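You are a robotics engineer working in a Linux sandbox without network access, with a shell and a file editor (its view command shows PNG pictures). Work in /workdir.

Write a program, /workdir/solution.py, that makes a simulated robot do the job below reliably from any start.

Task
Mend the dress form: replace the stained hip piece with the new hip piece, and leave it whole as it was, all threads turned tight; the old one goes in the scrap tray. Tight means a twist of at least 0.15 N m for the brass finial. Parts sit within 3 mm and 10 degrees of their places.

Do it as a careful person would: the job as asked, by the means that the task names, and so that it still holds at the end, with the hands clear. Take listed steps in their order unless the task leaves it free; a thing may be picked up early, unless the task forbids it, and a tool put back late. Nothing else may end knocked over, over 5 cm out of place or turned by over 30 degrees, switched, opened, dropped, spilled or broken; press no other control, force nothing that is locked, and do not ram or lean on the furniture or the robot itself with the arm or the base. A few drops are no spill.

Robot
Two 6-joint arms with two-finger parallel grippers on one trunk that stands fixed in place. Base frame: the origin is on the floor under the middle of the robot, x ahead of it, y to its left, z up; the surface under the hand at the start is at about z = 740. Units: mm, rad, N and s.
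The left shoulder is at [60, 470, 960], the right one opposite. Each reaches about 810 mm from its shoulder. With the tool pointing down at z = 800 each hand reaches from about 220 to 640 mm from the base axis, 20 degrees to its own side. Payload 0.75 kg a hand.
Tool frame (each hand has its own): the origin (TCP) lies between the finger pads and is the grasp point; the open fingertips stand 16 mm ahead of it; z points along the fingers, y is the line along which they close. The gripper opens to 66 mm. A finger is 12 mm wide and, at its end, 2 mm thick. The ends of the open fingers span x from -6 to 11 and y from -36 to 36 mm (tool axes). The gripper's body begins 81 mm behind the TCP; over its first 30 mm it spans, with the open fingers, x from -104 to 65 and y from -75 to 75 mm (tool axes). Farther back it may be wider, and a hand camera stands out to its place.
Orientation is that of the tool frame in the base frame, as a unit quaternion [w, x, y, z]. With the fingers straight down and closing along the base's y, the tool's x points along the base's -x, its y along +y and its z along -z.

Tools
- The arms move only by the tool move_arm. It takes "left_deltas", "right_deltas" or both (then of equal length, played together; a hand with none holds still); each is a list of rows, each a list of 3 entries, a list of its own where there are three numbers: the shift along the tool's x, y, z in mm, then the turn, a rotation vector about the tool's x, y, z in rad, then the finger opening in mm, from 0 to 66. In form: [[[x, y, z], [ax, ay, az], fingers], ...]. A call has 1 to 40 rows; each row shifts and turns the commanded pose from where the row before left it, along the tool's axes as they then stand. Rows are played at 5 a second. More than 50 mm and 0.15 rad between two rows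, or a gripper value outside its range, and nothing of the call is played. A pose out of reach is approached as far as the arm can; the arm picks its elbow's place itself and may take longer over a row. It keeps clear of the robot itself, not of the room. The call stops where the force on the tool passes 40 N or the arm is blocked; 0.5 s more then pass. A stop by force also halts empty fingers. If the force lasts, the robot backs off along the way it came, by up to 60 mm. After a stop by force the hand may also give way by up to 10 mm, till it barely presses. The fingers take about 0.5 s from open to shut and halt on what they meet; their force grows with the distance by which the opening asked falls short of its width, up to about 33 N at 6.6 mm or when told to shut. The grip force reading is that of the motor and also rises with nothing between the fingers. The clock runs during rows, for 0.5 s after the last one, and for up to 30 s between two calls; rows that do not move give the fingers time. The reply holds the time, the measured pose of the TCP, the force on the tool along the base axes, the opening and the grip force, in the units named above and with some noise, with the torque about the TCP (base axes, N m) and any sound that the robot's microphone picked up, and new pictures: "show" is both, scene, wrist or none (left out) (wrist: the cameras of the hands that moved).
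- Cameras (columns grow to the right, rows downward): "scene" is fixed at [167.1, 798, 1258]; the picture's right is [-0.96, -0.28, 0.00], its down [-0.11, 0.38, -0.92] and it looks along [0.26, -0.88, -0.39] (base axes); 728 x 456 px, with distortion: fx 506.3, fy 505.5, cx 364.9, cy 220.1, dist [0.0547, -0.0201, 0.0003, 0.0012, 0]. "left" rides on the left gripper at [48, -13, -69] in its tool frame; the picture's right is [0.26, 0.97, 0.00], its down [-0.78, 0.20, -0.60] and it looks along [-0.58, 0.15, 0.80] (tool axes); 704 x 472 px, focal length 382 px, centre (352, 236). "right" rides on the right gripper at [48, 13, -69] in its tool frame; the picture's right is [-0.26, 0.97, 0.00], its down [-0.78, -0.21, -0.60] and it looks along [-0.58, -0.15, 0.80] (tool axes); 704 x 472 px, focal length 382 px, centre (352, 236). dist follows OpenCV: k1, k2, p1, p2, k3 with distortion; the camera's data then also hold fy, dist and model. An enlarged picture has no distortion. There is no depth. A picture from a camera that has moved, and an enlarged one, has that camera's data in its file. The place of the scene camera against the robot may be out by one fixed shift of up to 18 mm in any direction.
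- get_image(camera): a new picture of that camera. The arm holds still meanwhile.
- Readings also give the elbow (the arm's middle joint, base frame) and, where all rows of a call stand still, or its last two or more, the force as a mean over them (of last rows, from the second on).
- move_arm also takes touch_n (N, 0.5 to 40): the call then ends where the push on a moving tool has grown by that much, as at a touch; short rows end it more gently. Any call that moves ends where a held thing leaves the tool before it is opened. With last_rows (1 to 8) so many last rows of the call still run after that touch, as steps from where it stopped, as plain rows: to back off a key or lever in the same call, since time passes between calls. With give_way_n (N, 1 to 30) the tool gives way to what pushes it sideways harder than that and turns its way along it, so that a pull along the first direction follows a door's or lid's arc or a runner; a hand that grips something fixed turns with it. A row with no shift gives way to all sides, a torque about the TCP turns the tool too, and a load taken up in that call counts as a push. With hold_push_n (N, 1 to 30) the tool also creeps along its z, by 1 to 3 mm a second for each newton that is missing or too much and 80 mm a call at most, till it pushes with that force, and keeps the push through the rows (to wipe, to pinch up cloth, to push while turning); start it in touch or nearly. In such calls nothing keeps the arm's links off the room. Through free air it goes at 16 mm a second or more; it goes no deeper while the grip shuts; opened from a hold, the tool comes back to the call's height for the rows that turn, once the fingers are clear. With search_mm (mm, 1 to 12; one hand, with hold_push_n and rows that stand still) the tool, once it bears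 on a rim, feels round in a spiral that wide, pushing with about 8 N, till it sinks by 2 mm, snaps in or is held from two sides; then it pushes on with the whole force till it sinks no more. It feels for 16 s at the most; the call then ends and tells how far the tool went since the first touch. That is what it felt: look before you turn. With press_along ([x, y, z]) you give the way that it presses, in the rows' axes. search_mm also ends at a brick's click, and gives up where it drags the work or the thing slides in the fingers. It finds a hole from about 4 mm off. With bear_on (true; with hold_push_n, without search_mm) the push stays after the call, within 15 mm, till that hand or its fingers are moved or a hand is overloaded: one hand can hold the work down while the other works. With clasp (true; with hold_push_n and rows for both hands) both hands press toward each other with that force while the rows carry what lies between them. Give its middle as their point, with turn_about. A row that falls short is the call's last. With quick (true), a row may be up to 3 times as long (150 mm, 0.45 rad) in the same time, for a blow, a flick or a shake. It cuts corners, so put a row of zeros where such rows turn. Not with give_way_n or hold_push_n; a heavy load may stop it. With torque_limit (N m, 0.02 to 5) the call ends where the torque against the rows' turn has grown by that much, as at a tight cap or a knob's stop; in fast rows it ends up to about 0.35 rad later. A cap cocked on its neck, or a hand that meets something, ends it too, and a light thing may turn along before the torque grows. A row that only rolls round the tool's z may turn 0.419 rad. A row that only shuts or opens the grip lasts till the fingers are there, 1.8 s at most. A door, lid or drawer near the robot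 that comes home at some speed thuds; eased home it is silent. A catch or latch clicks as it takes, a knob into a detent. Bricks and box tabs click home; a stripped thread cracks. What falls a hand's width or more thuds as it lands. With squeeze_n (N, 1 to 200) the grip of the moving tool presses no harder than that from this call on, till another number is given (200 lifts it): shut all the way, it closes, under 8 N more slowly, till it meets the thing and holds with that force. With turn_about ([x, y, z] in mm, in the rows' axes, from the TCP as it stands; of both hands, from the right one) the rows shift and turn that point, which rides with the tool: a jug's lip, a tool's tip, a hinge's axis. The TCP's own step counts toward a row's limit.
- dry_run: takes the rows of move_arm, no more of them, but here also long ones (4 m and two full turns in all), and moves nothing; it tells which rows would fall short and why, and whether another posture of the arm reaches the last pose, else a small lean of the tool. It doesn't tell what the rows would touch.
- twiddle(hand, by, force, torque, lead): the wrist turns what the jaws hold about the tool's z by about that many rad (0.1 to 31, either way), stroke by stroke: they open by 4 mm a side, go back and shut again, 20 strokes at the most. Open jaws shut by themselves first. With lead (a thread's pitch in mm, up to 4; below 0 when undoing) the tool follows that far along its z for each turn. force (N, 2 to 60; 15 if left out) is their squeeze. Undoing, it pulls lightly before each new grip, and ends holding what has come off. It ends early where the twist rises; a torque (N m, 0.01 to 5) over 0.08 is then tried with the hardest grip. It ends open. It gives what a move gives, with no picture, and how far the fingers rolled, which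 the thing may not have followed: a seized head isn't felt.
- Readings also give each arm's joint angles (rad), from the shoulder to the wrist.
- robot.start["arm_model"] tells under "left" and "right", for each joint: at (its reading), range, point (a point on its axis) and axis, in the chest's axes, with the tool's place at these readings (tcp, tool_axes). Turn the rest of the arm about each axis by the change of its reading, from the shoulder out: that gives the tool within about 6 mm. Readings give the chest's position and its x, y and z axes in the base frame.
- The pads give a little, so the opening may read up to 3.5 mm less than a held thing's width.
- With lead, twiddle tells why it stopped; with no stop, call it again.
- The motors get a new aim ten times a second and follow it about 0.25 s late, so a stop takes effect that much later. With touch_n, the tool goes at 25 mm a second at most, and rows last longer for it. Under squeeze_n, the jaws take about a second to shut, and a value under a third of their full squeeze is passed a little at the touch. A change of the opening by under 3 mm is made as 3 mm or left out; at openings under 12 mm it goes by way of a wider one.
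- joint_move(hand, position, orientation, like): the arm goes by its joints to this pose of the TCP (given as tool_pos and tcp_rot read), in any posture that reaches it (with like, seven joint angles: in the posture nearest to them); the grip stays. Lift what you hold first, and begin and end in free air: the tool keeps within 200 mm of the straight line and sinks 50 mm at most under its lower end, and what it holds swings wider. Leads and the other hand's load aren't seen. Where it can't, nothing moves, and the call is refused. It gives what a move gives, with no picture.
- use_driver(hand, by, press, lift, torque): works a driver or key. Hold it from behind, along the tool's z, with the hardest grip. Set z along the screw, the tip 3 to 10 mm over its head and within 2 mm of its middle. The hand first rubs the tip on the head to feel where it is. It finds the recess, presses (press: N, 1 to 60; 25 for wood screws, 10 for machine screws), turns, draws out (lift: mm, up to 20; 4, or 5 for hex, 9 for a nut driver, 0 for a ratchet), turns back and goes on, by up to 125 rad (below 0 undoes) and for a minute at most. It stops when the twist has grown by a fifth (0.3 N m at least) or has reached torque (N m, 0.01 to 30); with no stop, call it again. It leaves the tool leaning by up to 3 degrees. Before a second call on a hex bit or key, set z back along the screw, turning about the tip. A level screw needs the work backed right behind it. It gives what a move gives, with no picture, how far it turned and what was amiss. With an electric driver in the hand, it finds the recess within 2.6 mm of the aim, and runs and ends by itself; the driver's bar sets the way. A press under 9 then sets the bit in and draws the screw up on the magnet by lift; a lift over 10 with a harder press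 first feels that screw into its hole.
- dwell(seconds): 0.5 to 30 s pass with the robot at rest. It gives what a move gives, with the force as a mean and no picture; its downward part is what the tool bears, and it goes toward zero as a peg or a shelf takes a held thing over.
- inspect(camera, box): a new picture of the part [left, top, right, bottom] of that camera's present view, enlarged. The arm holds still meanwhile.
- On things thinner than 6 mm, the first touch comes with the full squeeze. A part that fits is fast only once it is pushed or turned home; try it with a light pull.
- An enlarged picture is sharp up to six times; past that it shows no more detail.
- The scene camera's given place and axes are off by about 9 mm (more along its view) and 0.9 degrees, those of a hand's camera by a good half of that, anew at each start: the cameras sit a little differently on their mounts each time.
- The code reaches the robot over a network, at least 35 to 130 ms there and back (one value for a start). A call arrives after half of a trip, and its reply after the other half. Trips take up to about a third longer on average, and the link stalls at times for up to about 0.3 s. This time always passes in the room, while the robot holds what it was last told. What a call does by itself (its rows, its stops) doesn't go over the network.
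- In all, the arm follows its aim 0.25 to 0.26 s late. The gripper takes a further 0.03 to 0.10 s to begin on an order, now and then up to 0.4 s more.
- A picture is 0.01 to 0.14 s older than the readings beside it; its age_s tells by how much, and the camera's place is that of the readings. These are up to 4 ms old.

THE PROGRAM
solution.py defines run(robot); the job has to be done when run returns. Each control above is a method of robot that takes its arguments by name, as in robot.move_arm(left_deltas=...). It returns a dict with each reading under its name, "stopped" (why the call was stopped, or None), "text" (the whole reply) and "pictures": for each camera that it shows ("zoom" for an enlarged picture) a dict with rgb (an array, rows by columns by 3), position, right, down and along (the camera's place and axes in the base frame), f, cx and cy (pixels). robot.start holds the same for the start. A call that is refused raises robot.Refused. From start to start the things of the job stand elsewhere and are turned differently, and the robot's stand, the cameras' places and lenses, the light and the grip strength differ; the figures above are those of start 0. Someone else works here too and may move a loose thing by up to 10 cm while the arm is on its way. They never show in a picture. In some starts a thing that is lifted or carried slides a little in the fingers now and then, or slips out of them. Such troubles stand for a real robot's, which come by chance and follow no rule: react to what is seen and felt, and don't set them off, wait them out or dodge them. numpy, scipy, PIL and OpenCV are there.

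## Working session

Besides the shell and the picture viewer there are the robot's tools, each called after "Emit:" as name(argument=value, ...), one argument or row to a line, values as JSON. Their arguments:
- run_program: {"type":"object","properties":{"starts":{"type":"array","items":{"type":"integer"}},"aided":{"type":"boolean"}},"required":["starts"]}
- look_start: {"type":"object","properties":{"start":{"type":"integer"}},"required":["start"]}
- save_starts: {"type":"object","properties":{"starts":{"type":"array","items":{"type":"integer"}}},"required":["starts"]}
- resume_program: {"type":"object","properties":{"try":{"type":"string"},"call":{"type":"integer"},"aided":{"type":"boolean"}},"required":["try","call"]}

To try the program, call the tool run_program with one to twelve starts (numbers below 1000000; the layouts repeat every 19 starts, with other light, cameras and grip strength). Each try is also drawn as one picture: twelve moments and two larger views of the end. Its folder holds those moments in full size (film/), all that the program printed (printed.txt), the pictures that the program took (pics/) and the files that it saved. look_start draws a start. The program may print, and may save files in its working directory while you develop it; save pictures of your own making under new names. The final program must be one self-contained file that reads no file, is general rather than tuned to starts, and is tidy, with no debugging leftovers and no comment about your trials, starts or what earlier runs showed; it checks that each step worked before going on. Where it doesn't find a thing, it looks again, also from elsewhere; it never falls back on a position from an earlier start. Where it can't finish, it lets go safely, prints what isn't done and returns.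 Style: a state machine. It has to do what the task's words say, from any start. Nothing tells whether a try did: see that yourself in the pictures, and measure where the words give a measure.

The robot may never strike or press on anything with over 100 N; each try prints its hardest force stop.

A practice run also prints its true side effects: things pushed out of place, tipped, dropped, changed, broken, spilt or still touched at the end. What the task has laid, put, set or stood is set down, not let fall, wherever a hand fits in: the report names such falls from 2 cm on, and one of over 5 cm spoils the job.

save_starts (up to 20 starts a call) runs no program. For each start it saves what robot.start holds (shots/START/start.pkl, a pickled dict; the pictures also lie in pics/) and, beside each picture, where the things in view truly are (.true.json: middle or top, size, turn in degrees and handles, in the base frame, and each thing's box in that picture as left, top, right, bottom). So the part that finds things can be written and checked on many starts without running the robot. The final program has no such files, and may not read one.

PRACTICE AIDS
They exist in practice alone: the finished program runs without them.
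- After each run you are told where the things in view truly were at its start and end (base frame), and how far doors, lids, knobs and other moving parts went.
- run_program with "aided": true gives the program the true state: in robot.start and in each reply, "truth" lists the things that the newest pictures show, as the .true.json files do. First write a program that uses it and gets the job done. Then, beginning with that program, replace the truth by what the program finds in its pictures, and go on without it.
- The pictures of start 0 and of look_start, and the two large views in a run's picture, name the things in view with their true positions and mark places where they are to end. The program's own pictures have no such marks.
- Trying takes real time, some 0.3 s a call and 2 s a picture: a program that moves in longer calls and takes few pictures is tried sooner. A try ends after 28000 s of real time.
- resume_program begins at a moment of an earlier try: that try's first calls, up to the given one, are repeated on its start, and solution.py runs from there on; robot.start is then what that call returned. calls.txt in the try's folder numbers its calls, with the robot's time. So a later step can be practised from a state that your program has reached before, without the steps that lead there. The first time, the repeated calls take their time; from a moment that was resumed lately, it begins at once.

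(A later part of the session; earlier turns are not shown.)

```bash
cd /workdir; ls; cat solution.py; wc -l src/*.py
```

```text
dev
mont.py
pics
runs
shots
snap
solution.py
src
start0
v
import sys; sys.path.insert(0,'/workdir/dev')
from dbg import *
import x_drop
def run(robot):
    Job.PATIENCE=10
    x_drop.arm_plan(robot,{10:[('bust',1,0.6,0)],11:[('bust',2,0.5,0.9)],13:[('stained',1,0.5,1.2)],14:[('new',1,0.4,1.2)],15:[('ring',1,0.5,0),('finial',2,0.5,0)],17:[('finial',1,0.5,0)],16:[('bust',1,0.9,0.8)],18:[('new',1,0.7,0),('ring',2,0.8,0.7)]})
    main(robot)
   267 src/a_head.py
   288 src/b_shapes.py
   183 src/c_calib.py
   178 src/d_fit.py
   139 src/e_plan.py
   209 src/f_arm.py
   382 src/g_scene.py
   182 src/h_reach.py
   450 src/i_hands.py
   163 src/j_job.py
  2441 total
```

```bash
cd /workdir; cat src/j_job.py
```

```text
# ------------------------------------------------------------------ the job

class State(enum.Enum):
    EXPLORE = enum.auto()
    DECIDE = enum.auto()
    UNSCREW = enum.auto()
    TAKE = enum.auto()
    PUT = enum.auto()
    TIGHTEN = enum.auto()
    INSPECT = enum.auto()
    RECOVER = enum.auto()
    GIVE_UP = enum.auto()
    DONE = enum.auto()


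class Job:
    """The state machine. Each state is a method that returns the next; trouble leads to RECOVER."""

    PATIENCE, MOST_STATES = 14, 150

    def __init__(self, robot):
        self.rig = Rig(robot)
        self.scene = Scene(self.rig)
        self.hands = Hands(self.scene)
        self.explored = self.tight = False
        self.part, self.missing = None, []
        self.troubles = self.setbacks = 0
        self.mishaps = (Trouble, robot.Refused, ValueError)

    def run(self, state=State.EXPLORE):
        for count in itertools.count():
            if state is State.DONE:
                return
            try:
                state = getattr(self, state.name.lower())() if count < self.MOST_STATES else self.give_up()
            except self.mishaps as trouble:
                print(f"{state.name}: {trouble}")
                self.troubles += self.PATIENCE / 2 if isinstance(trouble, Hopeless) else 1
                self.setbacks += 1
                if isinstance(trouble, Lost):
                    self.miss(trouble.body)
                state = State.RECOVER if self.troubles < self.PATIENCE else State.GIVE_UP

    def miss(self, body):
        if body not in self.missing:
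            self.missing.append(body)

    def reach(self, part):
        """Plans for a part; after setbacks in a row, other ways than the best are tried."""
        return Reach(self.scene, part, whim=120 * max(self.setbacks - 1, 0))

    def explore(self):
        self.scene.explore()
        self.explored = True
        return State.DECIDE

    def decide(self):
        """Picks the next step from where the parts are."""
        scene = self.scene
        if any(arm.held for arm in self.rig.arms):
            return State.PUT
        if scene.on_post(scene.old.pose):
            if scene.finial in scene.stack:
                return State.UNSCREW
            parts = (scene.finial, scene.ring, scene.bust, scene.old)
            self.part = next(part for part in parts if scene.on_post(part.pose))
            return State.TAKE
        if not scene.in_tray(scene.old):
            self.part = scene.old
            return State.TAKE
        parts = (scene.new, scene.bust, scene.ring, scene.finial)
        self.part = next((part for part in parts if part not in scene.stack), None)
        if self.part:
            return State.TAKE
        return State.INSPECT if self.tight else State.TIGHTEN

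    def unscrew(self):
        with Wrench(self.hands) as wrench:
            wrench.unscrew()
        self.hands.check_hold(wrench.arm)
        return State.PUT

    def take(self):
        self.hands.take(self.part, self.reach(self.part).way_to_take())
        return State.PUT

    def put(self):
        arm = next(arm for arm in self.rig.arms if arm.held)
        access = self.reach(arm.held).way_to_put(arm, self.hands.grip)
        if self.scene.on_post(access.place):
            self.hands.thread(access)
        else:
            self.hands.set_down(access)
        self.setbacks = 0
        return State.DECIDE

    def tighten(self):
        scene, finial = self.scene, self.scene.finial
        with Wrench(self.hands) as wrench:
            twist = wrench.tighten()
        self.hands.view_seat(finial, wrench.helper)
        gap = scene.height(finial) - finial.seat
        if twist < TIGHT or gap > 1.2:
            raise Trouble(f"the finial stands {gap:.1f} mm off its seat at a twist of {twist:.2f} N m")
        self.tight = True
        print(f"The finial is tightened to {twist:.2f} N m.")
        return State.DECIDE

    def inspect(self):
        scene = self.scene
        scene.locate(scene.old)
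        scene.locate(scene.stand)
        if not scene.in_tray(scene.old):
            return State.DECIDE
        for arm in self.rig.arms:
            scene.go_home(arm)
        print("The dress form is mended and the stained hip piece is in the scrap tray.")
        return State.DONE

    def recover(self):
        """Gets the hands free of trouble and finds again what is missing."""
        hands, blind = self.hands, []
        for arm in self.rig.arms:
            if arm.held:
                self.miss(arm.held)
                try:
                    hands.check_hold(arm)
                except Lost:
                    blind.append(arm)
        for arm in sorted(self.rig.arms, key=lambda arm: -arm.tool.p[2]):
            hands.get_clear(arm)
        for arm in blind:
            hands.abandon(arm)
        self.missing = [body for body in self.missing if all(arm.held is not body for arm in self.rig.arms)]
        if not self.explored:
            self.missing.clear()
            return State.EXPLORE
        self.missing.sort(key=lambda body: self.scene.carrier(body) is not self.scene.stand)
        while self.missing:
            hands.seek(self.missing[0])
            self.missing.pop(0)
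        return State.DECIDE

    def give_up(self):
        """Sets down what is held, draws the hands back and tells what is left to do."""
        scene, hands = self.scene, self.hands
        for step in (hands.get_clear, hands.abandon, scene.go_home):
            for arm in self.rig.arms:
                with contextlib.suppress(*self.mishaps):
                    step(arm)
        steps = [(self.explored and scene.in_tray(scene.old), "the stained hip piece is not in the tray")]
        steps += [(part in scene.stack, f"the {part.name} is not on the form")
                  for part in (scene.new, scene.bust, scene.ring, scene.finial)]
        steps += [(self.tight, "the finial has not been tightened")]
        steps += [(False, f"the {body.name} was not found again") for body in self.missing]
        print("Not done:", "; ".join(words for done, words in steps if not done) or "the last check failed")
        return State.DONE


def run(robot):
    Job(robot).run()
```

```bash
cd /workdir; cat src/a_head.py src/b_shapes.py
```

```text
"""Mends the dress form: swaps the stained hip piece for the new one.

The arms first calibrate themselves from their own pictures. Parts are then
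found by fitting their shapes to those pictures, and a state machine takes the
form apart and builds it up again, checking every step.

Units: mm, rad, N, s; angles named azimuth, dip and roll are in degrees.
"""
import contextlib
import copy
import enum
import functools
import heapq
import itertools
import random

import cv2
import numpy as np
from scipy import ndimage, sparse
from scipy.spatial import ConvexHull, KDTree
from scipy.spatial.transform import Rotation

HANDS = ("left", "right")
UP = np.array([0.0, 0.0, 1.0])
TABLE_Z = 740.0


# ---------------------------------------------------------------- geometry

def rot_axis(a, i, j):
    R = np.zeros(np.shape(a) + (3, 3))
    R[..., i, i] = R[..., j, j] = np.cos(a)
    R[..., j, i] = np.sin(a)
    R[..., i, j] = -R[..., j, i]
    R[..., 3 - i - j, 3 - i - j] = 1.0
    return R


def rot_z(a):
    return rot_axis(a, 0, 1)


def rot_y(a):
    return rot_axis(a, 2, 0)


def rot_exp(v):
    return Rotation.from_rotvec(v).as_matrix()


def rot_log(R):
    return Rotation.from_matrix(R).as_rotvec()


def unit(v):
    return v / np.maximum(np.linalg.norm(v, axis=-1, keepdims=True), 1e-9)


def wrap(a, period=2 * np.pi):
    return (a + period / 2) % period - period / 2


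def nearest_rotation(M):
    U, _, Vt = np.linalg.svd(np.asarray(M, float))
    return U @ Vt


def cross_matrices(v):
    return np.cross(np.eye(3), v[..., None, :])


def lever(p):
    """Turns a small shift and turn about the origin into the same about p."""
    return np.block([[np.eye(3), -cross_matrices(p)], [np.zeros((3, 3)), np.eye(3)]])


def aim(azimuth, dip, roll=0.0):
    """Tool axes that point to an azimuth and dip; with no roll the camera is below."""
    return rot_z(np.radians(azimuth)) @ rot_y(np.radians(90 + dip)) @ rot_z(np.radians(roll))


def level(azimuth):
    return rot_z(np.radians(azimuth))[:, 0]


def heading(v):
    return np.degrees(np.arctan2(v[1], v[0]))


def from_segment(points, a, b):
    """Distance of points from the segment between a and b."""
    t = np.clip((points - a) @ (b - a) / max((b - a) @ (b - a), 1e-9), 0, 1)
    return np.linalg.norm(points - a - t[..., None] * (b - a), axis=-1)


def cube(middle, half):
    """The middles of a cube's faces."""
    return middle + half * np.r_[np.eye(3), -np.eye(3)]


def thinned(points, cell):
    """One row for each cell of a grid in space."""
    return points[np.unique(np.round(points[:, :3] / cell), axis=0, return_index=True)[1]]


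class Pose:
    """A rigid transform: place p and axes R (as columns)."""

    def __init__(self, p=(0.0, 0.0, 0.0), R=np.eye(3)):
        self.p, self.R = np.array(p, float), np.array(R, float)

    def __matmul__(self, other):
        return Pose(self.p + self.R @ other.p, self.R @ other.R)

    def __call__(self, points):
        return np.asarray(points, float) @ self.R.T + self.p

    def inv(self):
        return Pose(-self.R.T @ self.p, self.R.T)

    def shifted(self, d):
        return Pose(self.p + d, self.R)

    def raised(self, dz):
        return self.shifted(dz * UP)

    def spun(self, angle):
        """Turned round its own z."""
        return Pose(self.p, self.R @ rot_z(angle))

    def backed(self, distance):
        return self.shifted(-distance * self.R[:, 2])

    def nudged(self, d):
        """Shifted by d[:3] and turned on the spot by d[3:], both in the outer axes."""
        return Pose(self.p + d[:3], rot_exp(d[3:]) @ self.R)

    def to(self, other):
        """The nudge that leads to the other pose."""
        return np.r_[other.p - self.p, rot_log(other.R @ self.R.T)]

    def tilt(self):
        return np.degrees(np.arccos(np.clip(self.R[2, 2], -1, 1)))

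    def yaw(self):
        return np.arctan2(self.R[1, 0] - self.R[0, 1], self.R[0, 0] + self.R[1, 1])


# -------------------------------------------------------------- kinematics

UPPER_ARM, ELBOW_OFFSET, FOREARM, HAND_LENGTH = 300.0, 59.55, 300.0, 199.75
JOINT_LOW = np.array([-3.054, -1.815, 0.3, -3.054, -1.833, -3.054])
JOINT_HIGH = np.array([3.054, 1.222, 3.107, 3.054, 2.199, 3.054])
JOINT_GIVE = np.array([0.0028, 0.0022, 0.0028, 0.008, 0.006, 0.08])  # rad for each N m

# How an arm differs from its drawing, with the spread to be expected: joint zeros,
# camera shift, camera turn, shoulder shift, shoulder lean, link lengths.
FAULT_SPREAD = np.r_[[0.035] * 6, [6.0] * 3, [0.009] * 3, [1.2] * 3, [0.002] * 2, [0.6] * 2]


def within_limits(q, margin=0.08):
    return ((q > JOINT_LOW + margin) & (q < JOINT_HIGH - margin)).all(-1)


class Chain:
    """One arm's kinematics, as its motors read it and as it truly is."""

    def __init__(self, hand, start):
        self.side = side = 1.0 if hand == "left" else -1.0
        self.shoulder = np.add(start["arm_model"][hand]["point"][1], np.round(start["chest position"]))
        self.signs = np.array([-side, 1, 1, -side, 1, -side])
        self.mount = Pose([47.8, -12.6 * side, -69.35], nearest_rotation(np.transpose(
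            [[0.2560 * side, 0.9667, 0.0], [-0.7763, 0.2056 * side, -0.5960], [-0.5762, 0.1526 * side, 0.8030]])))
        self.faults = np.zeros(len(FAULT_SPREAD))

    def links(self, q, stretch=(0.0, 0.0)):
        """Elbow, wrist, tool point and tool axes for one or many sets of joint angles."""
        q = np.moveaxis(q, -1, 0)
        upper = rot_z(q[0]) @ rot_y(q[1])
        fore = upper @ rot_y(q[2])
        elbow = self.shoulder + upper @ [ELBOW_OFFSET, 0, UPPER_ARM + stretch[0]]
        wrist = elbow + (FOREARM + stretch[1]) * fore[..., 2]
        R = fore @ rot_z(q[3]) @ rot_y(q[4]) @ rot_z(q[5])
        return elbow, wrist, wrist + HAND_LENGTH * R[..., 2], R

    def read_pose(self, q):
        return Pose(*self.links(q)[2:])

    def angles(self, p, R, bend):
        """Joint angles for rows of places and axes, with the wrist bent to one side; NaN out of reach."""
        x, y, z = (p - HAND_LENGTH * R[:, :, 2] - self.shoulder).T
        upper, kink = np.hypot(ELBOW_OFFSET, UPPER_ARM), np.arctan2(ELBOW_OFFSET, UPPER_ARM)
        c = (x * x + y * y + z * z - upper ** 2 - FOREARM ** 2) / (2 * upper * FOREARM)
        elbow = np.arccos(np.where(np.abs(c) <= 1, c, np.nan))
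        waist = np.arctan2(y, x)
        shoulder = np.arctan2(np.hypot(x, y), z) - kink - np.arctan2(FOREARM * np.sin(elbow), upper + FOREARM * c)
        M = ((rot_z(waist) @ rot_y(shoulder + elbow + kink)).transpose(0, 2, 1) @ R).transpose(1, 2, 0)
        return np.array([waist, shoulder, elbow + kink, np.arctan2(bend * M[1, 2], bend * M[0, 2]),
                         bend * np.arccos(np.clip(M[2, 2], -1, 1)), np.arctan2(bend * M[2, 1], -bend * M[2, 0])]).T

    def true_pose(self, q, faults=None):
        f = self.faults if faults is None else faults
        tool = Pose(*self.links(q + f[:6], f[17:19])[2:])
        lean = rot_exp([f[15], f[16], 0.0])
        return Pose(self.shoulder + f[12:15] + lean @ (tool.p - self.shoulder), lean @ tool.R)

    def camera_mount(self, faults=None):
        f = self.faults if faults is None else faults
        return self.mount.nudged(f[6:12])

    def camera_pose(self, q, faults=None):
        return self.true_pose(q, faults) @ self.camera_mount(faults)

    def joints_for(self, poses, bend):
        """Rows of joint readings at which the tool truly has these poses."""
        f = self.faults
        lean = rot_exp([f[15], f[16], 0.0])
        p = self.shoulder + (np.reshape([pose.p for pose in poses], (-1, 3)) - self.shoulder - f[12:15]) @ lean
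        R = lean.T @ np.reshape([pose.R for pose in poses], (-1, 3, 3))
        return self.angles(2 * p - self.links(self.angles(p, R, bend), f[17:19])[2], R, bend) - f[:6]

    def bend(self, q):
        return 1.0 if q[4] + self.faults[4] >= 0 else -1.0

    def wrist_bend(self, q):
        """How far the wrist is from straight, as read or in truth."""
        return min(abs(q[4]), abs(q[4] + self.faults[4]))

    def postures(self, poses):
        """Pairs of a pose's number and joint readings, well inside their limits, that give it."""
        found = np.concatenate([self.joints_for(poses, bend) for bend in (1, -1)])
        return [(k % len(poses), found[k]) for k in np.flatnonzero(within_limits(found))]

    def looking(self, dip, roll):
        """The tool pose at which the camera, at the origin, has a free view along x and down by dip."""
        mount = self.camera_mount()
        sight = rot_z(np.radians(roll)) @ mount.R @ unit(np.array([0.0, -0.2, 1.0]))
        sine = np.clip(np.sin(np.radians(dip)) / np.hypot(sight[0], sight[2]), -1, 1)
        lean = np.arcsin(sine) - np.arctan2(sight[0], sight[2])
        R = aim(-heading(rot_y(np.pi / 2 + lean) @ sight), np.degrees(lean), roll)
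        return Pose(-R @ mount.p, R)

    def jacobian(self, q):
        """Shift and turn of the tool for a turn of each joint."""
        elbow, wrist, tool, R = self.links(q)
        across = rot_z(q[0])[:, 1]
        bend = (rot_z(q[0]) @ rot_y(q[1] + q[2]) @ rot_z(q[3]))[:, 1]
        axes = np.array([UP, across, across, unit(wrist - elbow), bend, R[:, 2]])
        pivots = np.array([self.shoulder, self.shoulder, elbow, wrist, wrist, wrist])
        return np.c_[np.cross(axes, tool - pivots), axes].T

    def weight_torques(self, q):
        """Rough torque of the arm's own weight on each joint, in N m."""
        elbow, wrist, tool, _ = self.links(q)
        J = self.jacobian(q)
        masses = [(7.8, (self.shoulder + elbow) / 2, 2), (8.8, elbow + 0.57 * (wrist - elbow), 3),
                  (8.8, wrist + 0.43 * (tool - wrist), 6)]
        return sum(-1e-3 * weight * (J[2] + np.cross(J[3:].T, at - tool)[:, 2]) * (np.arange(6) < carried_by)
                   for weight, at, carried_by in masses)

    def sag(self, q):
        """How far each joint hangs beyond its command."""
        return self.weight_torques(q) * JOINT_GIVE

    def stiction(self, q):
        """How far each joint trails a command that moves."""
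        return np.array([0.005, 0.0017, 0.0013, 0.0026, 0.002, 0.0048]) + 0.62 * np.abs(self.sag(q))


# ------------------------------------------------------------------ shapes

def span_inside(normals, offsets, start, way):
    """The part of each segment start + t * way (t from 0 to 1) that lies behind all planes."""
    rate = way @ normals.T
    t = (offsets - start @ normals.T) / np.where(np.abs(rate) < 1e-9, 1e-9, rate)
    entering = rate <= -1e-9
    return np.where(entering, t, 0.0).max(1).clip(min=0.0), np.where(entering, 1.0, t).min(1).clip(max=1.0)


class Hull:
    """A convex solid round its corners."""

    def __init__(self, corners):
        self.corners = np.array(corners, float)
        hull = ConvexHull(self.corners)
        planes = np.unique(hull.equations.round(6), axis=0)
        self.normals, self.offsets, self.faces = planes[:, :3], -planes[:, 3], self.corners[hull.simplices]

    def skin(self):
        shares = np.array([(i, j, 30 - i - j) for i in range(31) for j in range(31 - i)]) / 30
        cell = max(10.0, np.ptp(self.corners, axis=0).max() / 20)
        return np.r_[self.corners, thinned((shares @ self.faces).reshape(-1, 3), cell)]

    def distance(self, points):
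        return (self.normals @ points.T - self.offsets[:, None]).max(0)

    def hides(self, points, eye, slack):
        enter, leave = span_inside(self.normals, self.offsets - slack, points, eye - points)
        return enter < leave

    def outline(self, eye):
        return np.zeros((0, 7))


def box(xs, ys, zs):
    return Hull(list(itertools.product(xs, ys, zs)))


class Loft:
    """An upright solid with oval sections.

    Its rows hold height, half length (x), half width (y) and the chest's swell towards -y.
    Rows of two make it round.
    """

    def __init__(self, rows, squareness=2.0, step=2.5, chest=(0.0, 1.0)):
        self.rows = np.array([(*row, row[1], 0.0) if len(row) == 2 else (*row, 0.0)[:4] for row in rows], float)
        self.squareness, self.step, self.chest = squareness, step, chest
        levels = np.concatenate([np.linspace(a[0] + 0.02, b[0] - 0.02, int(np.linalg.norm(b - a) / step) + 2)
                                 for a, b in zip(self.rows, self.rows[1:])])[:, None]
        turn = np.linspace(0, 2 * np.pi, 61)
        self.grid = self.surface(levels, turn)
        self.normals = unit(np.cross(self.surface(levels, turn + 0.01) - self.surface(levels, turn - 0.01),
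                                     self.surface(levels + 0.01, turn) - self.grid))
        self.corners = self.grid[:, ::5].reshape(-1, 3)
        self.bounds = box(*zip(self.grid.min((0, 1)), self.grid.max((0, 1))))

    def raised(self, dz):
        return Loft(self.rows + [dz, 0, 0, 0], self.squareness, self.step, self.chest)

    def skin(self):
        lid = [self.grid[-1] * [scale, scale, 1.0] for scale in np.linspace(0, 0.8, 5)]
        return thinned(np.concatenate([*self.grid[::-1], *lid]), 5.0)

    def column(self, k, z):
        return np.interp(z, self.rows[:, 0], self.rows[:, k])

    def half_width(self, x, y, z):
        if not self.rows[:, 3].any():
            return self.column(2, z)
        middle, spread = self.chest
        swell = np.exp(-((x - middle) / spread) ** 2) + np.exp(-((x + middle) / spread) ** 2)
        return self.column(2, z) + (y < 0) * self.column(3, z) * swell

    def surface(self, z, turn):
        c, s = np.cos(turn), np.sin(turn)
        scale = (np.abs(c) ** self.squareness + np.abs(s) ** self.squareness) ** (-1 / self.squareness)
        x = self.column(1, z) * c * scale
        return np.stack(np.broadcast_arrays(x, self.half_width(x, s, z) * s * scale, z), -1)

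    def distance(self, points):
        x, y, z = np.moveaxis(points, -1, 0)
        n = self.squareness
        size = (np.abs(x / self.column(1, z)) ** n + np.abs(y / self.half_width(x, y, z)) ** n + 1e-9) ** (1 / n)
        radial = (np.hypot(x, y) + 1e-3) * (1 - 1 / size)
        axial = np.maximum(self.rows[0, 0] - z, z - self.rows[-1, 0])
        return np.where((radial > 0) & (axial > 0), np.hypot(radial, axial), np.maximum(radial, axial))

    def hides(self, points, eye, slack):
        enter, leave = span_inside(self.bounds.normals, self.bounds.offsets, points, eye - points)
        hidden = enter < leave
        t = np.linspace(enter[hidden], leave[hidden], 26)[1:-1, :, None]
        hidden[hidden] = (self.distance(points[hidden] + t * (eye - points[hidden])) < -slack).any(0)
        return hidden

    def outline(self, eye):
        """Marks along the silhouette."""
        facing = ((eye - self.grid) * self.normals).sum(-1)
        both = np.concatenate([self.grid, self.normals], -1)
        found = []
        for f, v in ((facing, both), (facing.T[::2], both.transpose(1, 0, 2)[::2])):
            i, j = np.nonzero(f[:, :-1] * f[:, 1:] < 0)
            found.append(v[i, j] + (f[i, j] / (f[i, j] - f[i, j + 1]))[:, None] * (v[i, j + 1] - v[i, j]))
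        found = thinned(np.concatenate(found), self.step)
        return np.c_[found[:, :3], unit(np.cross(found[:, 3:], eye - found[:, :3])), np.zeros(len(found))]

    def rim(self, z, scale=1.0):
        return curve(self.surface(z, np.linspace(0, 2 * np.pi, 121)) * [scale, scale, 1.0], self.step)

    def seam(self, turn):
        return curve(self.surface(self.rows[:, 0], turn) + 0.15 * rot_z(turn)[:, 0], self.step, width=0.8)


def curve(corners, step, width=0.0):
    """Marks along a polyline: place, tangent and, for a dark line instead of an edge, its width."""
    corners = np.array(corners, float)
    length = np.r_[0, np.cumsum(np.linalg.norm(np.diff(corners, axis=0), axis=1))]
    count = max(int(length[-1] / step), 1)
    at = (np.arange(count) + 0.5) * length[-1] / count
    before, after = (np.transpose([np.interp(at + d, length, c) for c in corners.T]) for d in (-0.2, 0.2))
    return np.c_[(before + after) / 2, unit(after - before), np.full(count, width)]


def oblong(half_x, half_y, z, step, corner=0.6):
    """Marks along a level rectangle, short of its corners."""
    a, b = half_x - corner, half_y - corner
    return np.concatenate([curve([(s * x0, s * y0, z), (s * x1, s * y1, z)], step) for s in (1, -1)
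                           for x0, y0, x1, y1 in ((-a, half_y, a, half_y), (half_x, -b, half_x, b))])


def circle(radius, z, step):
    return curve(rot_z(np.linspace(0, 2 * np.pi, 121)) @ [radius, 0.0, z], step)


class Shape:
    """Solids and the edges and lines that show on them; it looks the same after a turn by period."""

    def __init__(self, solids, marks=(), period=2 * np.pi):
        self.solids, self.period = solids, period
        self.marks = np.concatenate([np.zeros((0, 7)), *marks])
        self.corners = np.concatenate([s.corners for s in solids])
        self.middle = (self.corners.min(0) + self.corners.max(0)) / 2
        self.radius = np.linalg.norm(self.corners - self.middle, axis=1).max()
        self.height = self.corners[:, 2].max()

    def skin(self):
        """Points all over the surface."""
        return np.concatenate([s.skin() for s in self.solids])

    def distance(self, points):
        return np.min([s.distance(points) for s in self.solids], axis=0)

    def hides(self, points, eye, slack):
        return np.any([s.hides(points, eye, slack) for s in self.solids], axis=0)

    def contour(self, eye):
        """The marks that show from there."""
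        marks = np.concatenate([self.marks, *(s.outline(eye) for s in self.solids)])
        return marks[~self.hides(marks[:, :3], eye, 0.35)]

    @functools.lru_cache(maxsize=None)
    def sketch(self, towards):
        """A few of the marks that show from afar in that direction."""
        marks = self.contour(self.middle + 400 * unit(np.array(towards)))
        return marks[np.linspace(0, len(marks) - 1, 48).astype(int)].astype(np.float32)

    def resting(self, R, z):
        """The pose with these axes that has the middle over the origin and the lowest point at z."""
        return Pose([*-(R @ self.middle)[:2], z - (self.corners @ R[2]).min()], R)


class Body:
    """A shape at a place."""

    def __init__(self, name, shape, pose=None):
        self.name, self.shape, self.pose = name, shape, pose

    def at(self, pose):
        return Body(self.name, self.shape, pose)

    @property
    def middle(self):
        return self.pose(self.shape.middle)

    @property
    def corners(self):
        return self.pose(self.shape.corners)

    def distance(self, points):
        return self.shape.distance(self.pose.inv()(points))

    def hides(self, points, eye, slack=0.0):
        sight = points - eye
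        along = np.clip(sight @ (self.middle - eye) / np.maximum((sight ** 2).sum(1), 1e-9), 0, 1)
        near = np.linalg.norm(eye + along[:, None] * sight - self.middle, axis=1) < self.shape.radius - slack
        if near.any():
            inverse = self.pose.inv()
            near[near] = self.shape.hides(inverse(points[near]), inverse(eye), slack)
        return near


@functools.lru_cache(maxsize=None)
def hand_shape(opening, with_camera=False):
    """The gripper in tool axes."""
    fingers = [Hull([(x, side * (opening / 2 + y), z) for z, xs, ys in (
        (15.5, (-2, 9), (0, 2)), (-48, (-27, 25), (5.5, 29)), (-75, (-21, 21), (7, 29))) for x in xs for y in ys])
        for side in (1, -1)]
    body = [box((-21, 28), (-78, 78), (-104, -72)), box((-38, 28), (-32, 32), (-230, -104)),
            box((-116, -38), (-24, 24), (-141, -95))]
    return Shape(fingers + body + [box((28, 67), (-25, 25), (-104, -76))] * with_camera)


# ------------------------------------------------------------ the things

SLOT, SLOT_MOUTH = (6.4, 3.4), (8.4, 5.4)
POST_TOP, STUD_TOP = 206.5, 221.0


def seams(loft):
    return [loft.seam(turn) for turn in (0, 1.02, np.pi - 1.02, np.pi, np.pi + 1.02, -1.02)]


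def hip_shape():
    body = Loft([(0, 40.1, 27.5), (6, 40.6, 28.05), (12, 40.9, 28.3), (20, 40.2, 28.0), (30, 38.3, 26.65),
                 (40, 34.45, 24.1), (50, 31.0, 21.9), (62, 27.5, 20.0)], 2.26, 3.0)
    return Shape([body], [body.rim(0), body.rim(62), *seams(body), oblong(*SLOT, 62, 1.5),
                          oblong(*SLOT_MOUTH, 0, 2.5)], np.pi)


def bust_shape():
    body = Loft([(0, 28.0, 20.6), (10, 29.6, 20.4, 0.45), (20, 31.6, 21.0, 2.3), (28, 33.4, 21.5, 6.6),
                 (35, 35.0, 21.7, 9.8), (42, 35.95, 21.6, 8.9), (52, 37.5, 20.7, 4.7), (62.3, 40.6, 18.2, 0.9),
                 (66.9, 39.8, 16.9), (70.4, 36.6, 15.7), (76.4, 24.35, 13.9), (81, 16.55, 13.0), (84.9, 13.8, 12.8),
                 (88, 13.2, 13.0)], 2.26, 3.0, (13.6, 12.1))
    belt = Loft([(0.57, 28.2, 20.5), (5.0, 29.0, 21.0)], 2.26, 3.0)
    return Shape([body, belt], [belt.rim(0.57), belt.rim(5.0), body.rim(88), *seams(body), oblong(*SLOT, 88, 1.5),
                                oblong(*SLOT_MOUTH, 0, 2.5)])


def ring_shape():
    body = Loft([(0, 14.4), (1.25, 15.45), (8.2, 15.35), (10, 14.1)], step=1.6)
    return Shape([body], [body.rim(0), body.rim(10), circle(7.45, 0, 1.3), circle(7.45, 10, 1.3)], 0.0)


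def finial_shape():
    body = Loft([(0, 11.05), (1.75, 10.9), (4.7, 6.3), (8, 5.8), (12.3, 12.1), (21.4, 12.3), (25, 11.7),
                 (29.5, 7.5), (32, 1.9)], step=1.3)
    return Shape([body], [*(body.rim(z) for z in (0, 1.75, 4.7, 8)), circle(3.2, 0, 1.3)], 0.0)


def stand_shape():
    base = Loft([(0, 55.6), (14.5, 55.8), (15.3, 54.6), (21.5, 20), (28.3, 6)], step=4.0)
    stem, collar = Loft([(28.3, 5.8), (43.7, 5.8)]), Loft([(43.7, 17.8), (48, 17.8)])
    post = Loft([(48, 5.85, 2.9), (POST_TOP, 5.85, 2.9)], 12, 3.0)
    stud = Loft([(POST_TOP, 2.8), (219.6, 2.8), (STUD_TOP, 2.0)], step=1.0)
    return Shape([base, stem, collar, post, stud], [base.rim(0), base.rim(14.5), collar.rim(43.7), collar.rim(48),
                                                    oblong(5.85, 2.9, POST_TOP, 1.2), stud.rim(STUD_TOP)])


def tray_shape():
    sides = ((-85, -82), (82, 85))
    walls = [box(s, (-85, 85), (0, 35)) for s in sides] + [box((-85, 85), s, (0, 35)) for s in sides]
    return Shape([box((-85, 85), (-85, 85), (0, 4)), *walls],
                 [oblong(85, 85, 35, 6.0, 14), oblong(82, 82, 4, 6.0, 14), oblong(85, 85, 0, 6.0, 14)], np.pi / 2)


def board_shape():
    return Shape([box((-75, 75), (-80, 80), (0, 12))], [oblong(75, 80, 12, 6.0), oblong(67, 72, 12, 6.0)], np.pi)


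def table_shape():
    return Shape([box((-381, 381), (-610, 610), (-20, 0))], [oblong(381, 610, 0, 10.0)], np.pi)


def leaflet_shape():
    face = np.array([(-210, -96, 3), (210, -96, 3), (210, 53, 263), (-210, 53, 263)])
    return Shape([Hull(np.r_[face, face + [0, 3, -2]])], [curve(face[[k, k - 1]], 10.0) for k in range(4)])


@functools.lru_cache(maxsize=None)
def stacked(*layers):
    """One shape made of (shape, height) layers."""
    return Shape([solid.raised(z) for shape, z in layers for solid in shape.solids],
                 [shape.marks + z * np.eye(7)[2] for shape, z in layers])
```

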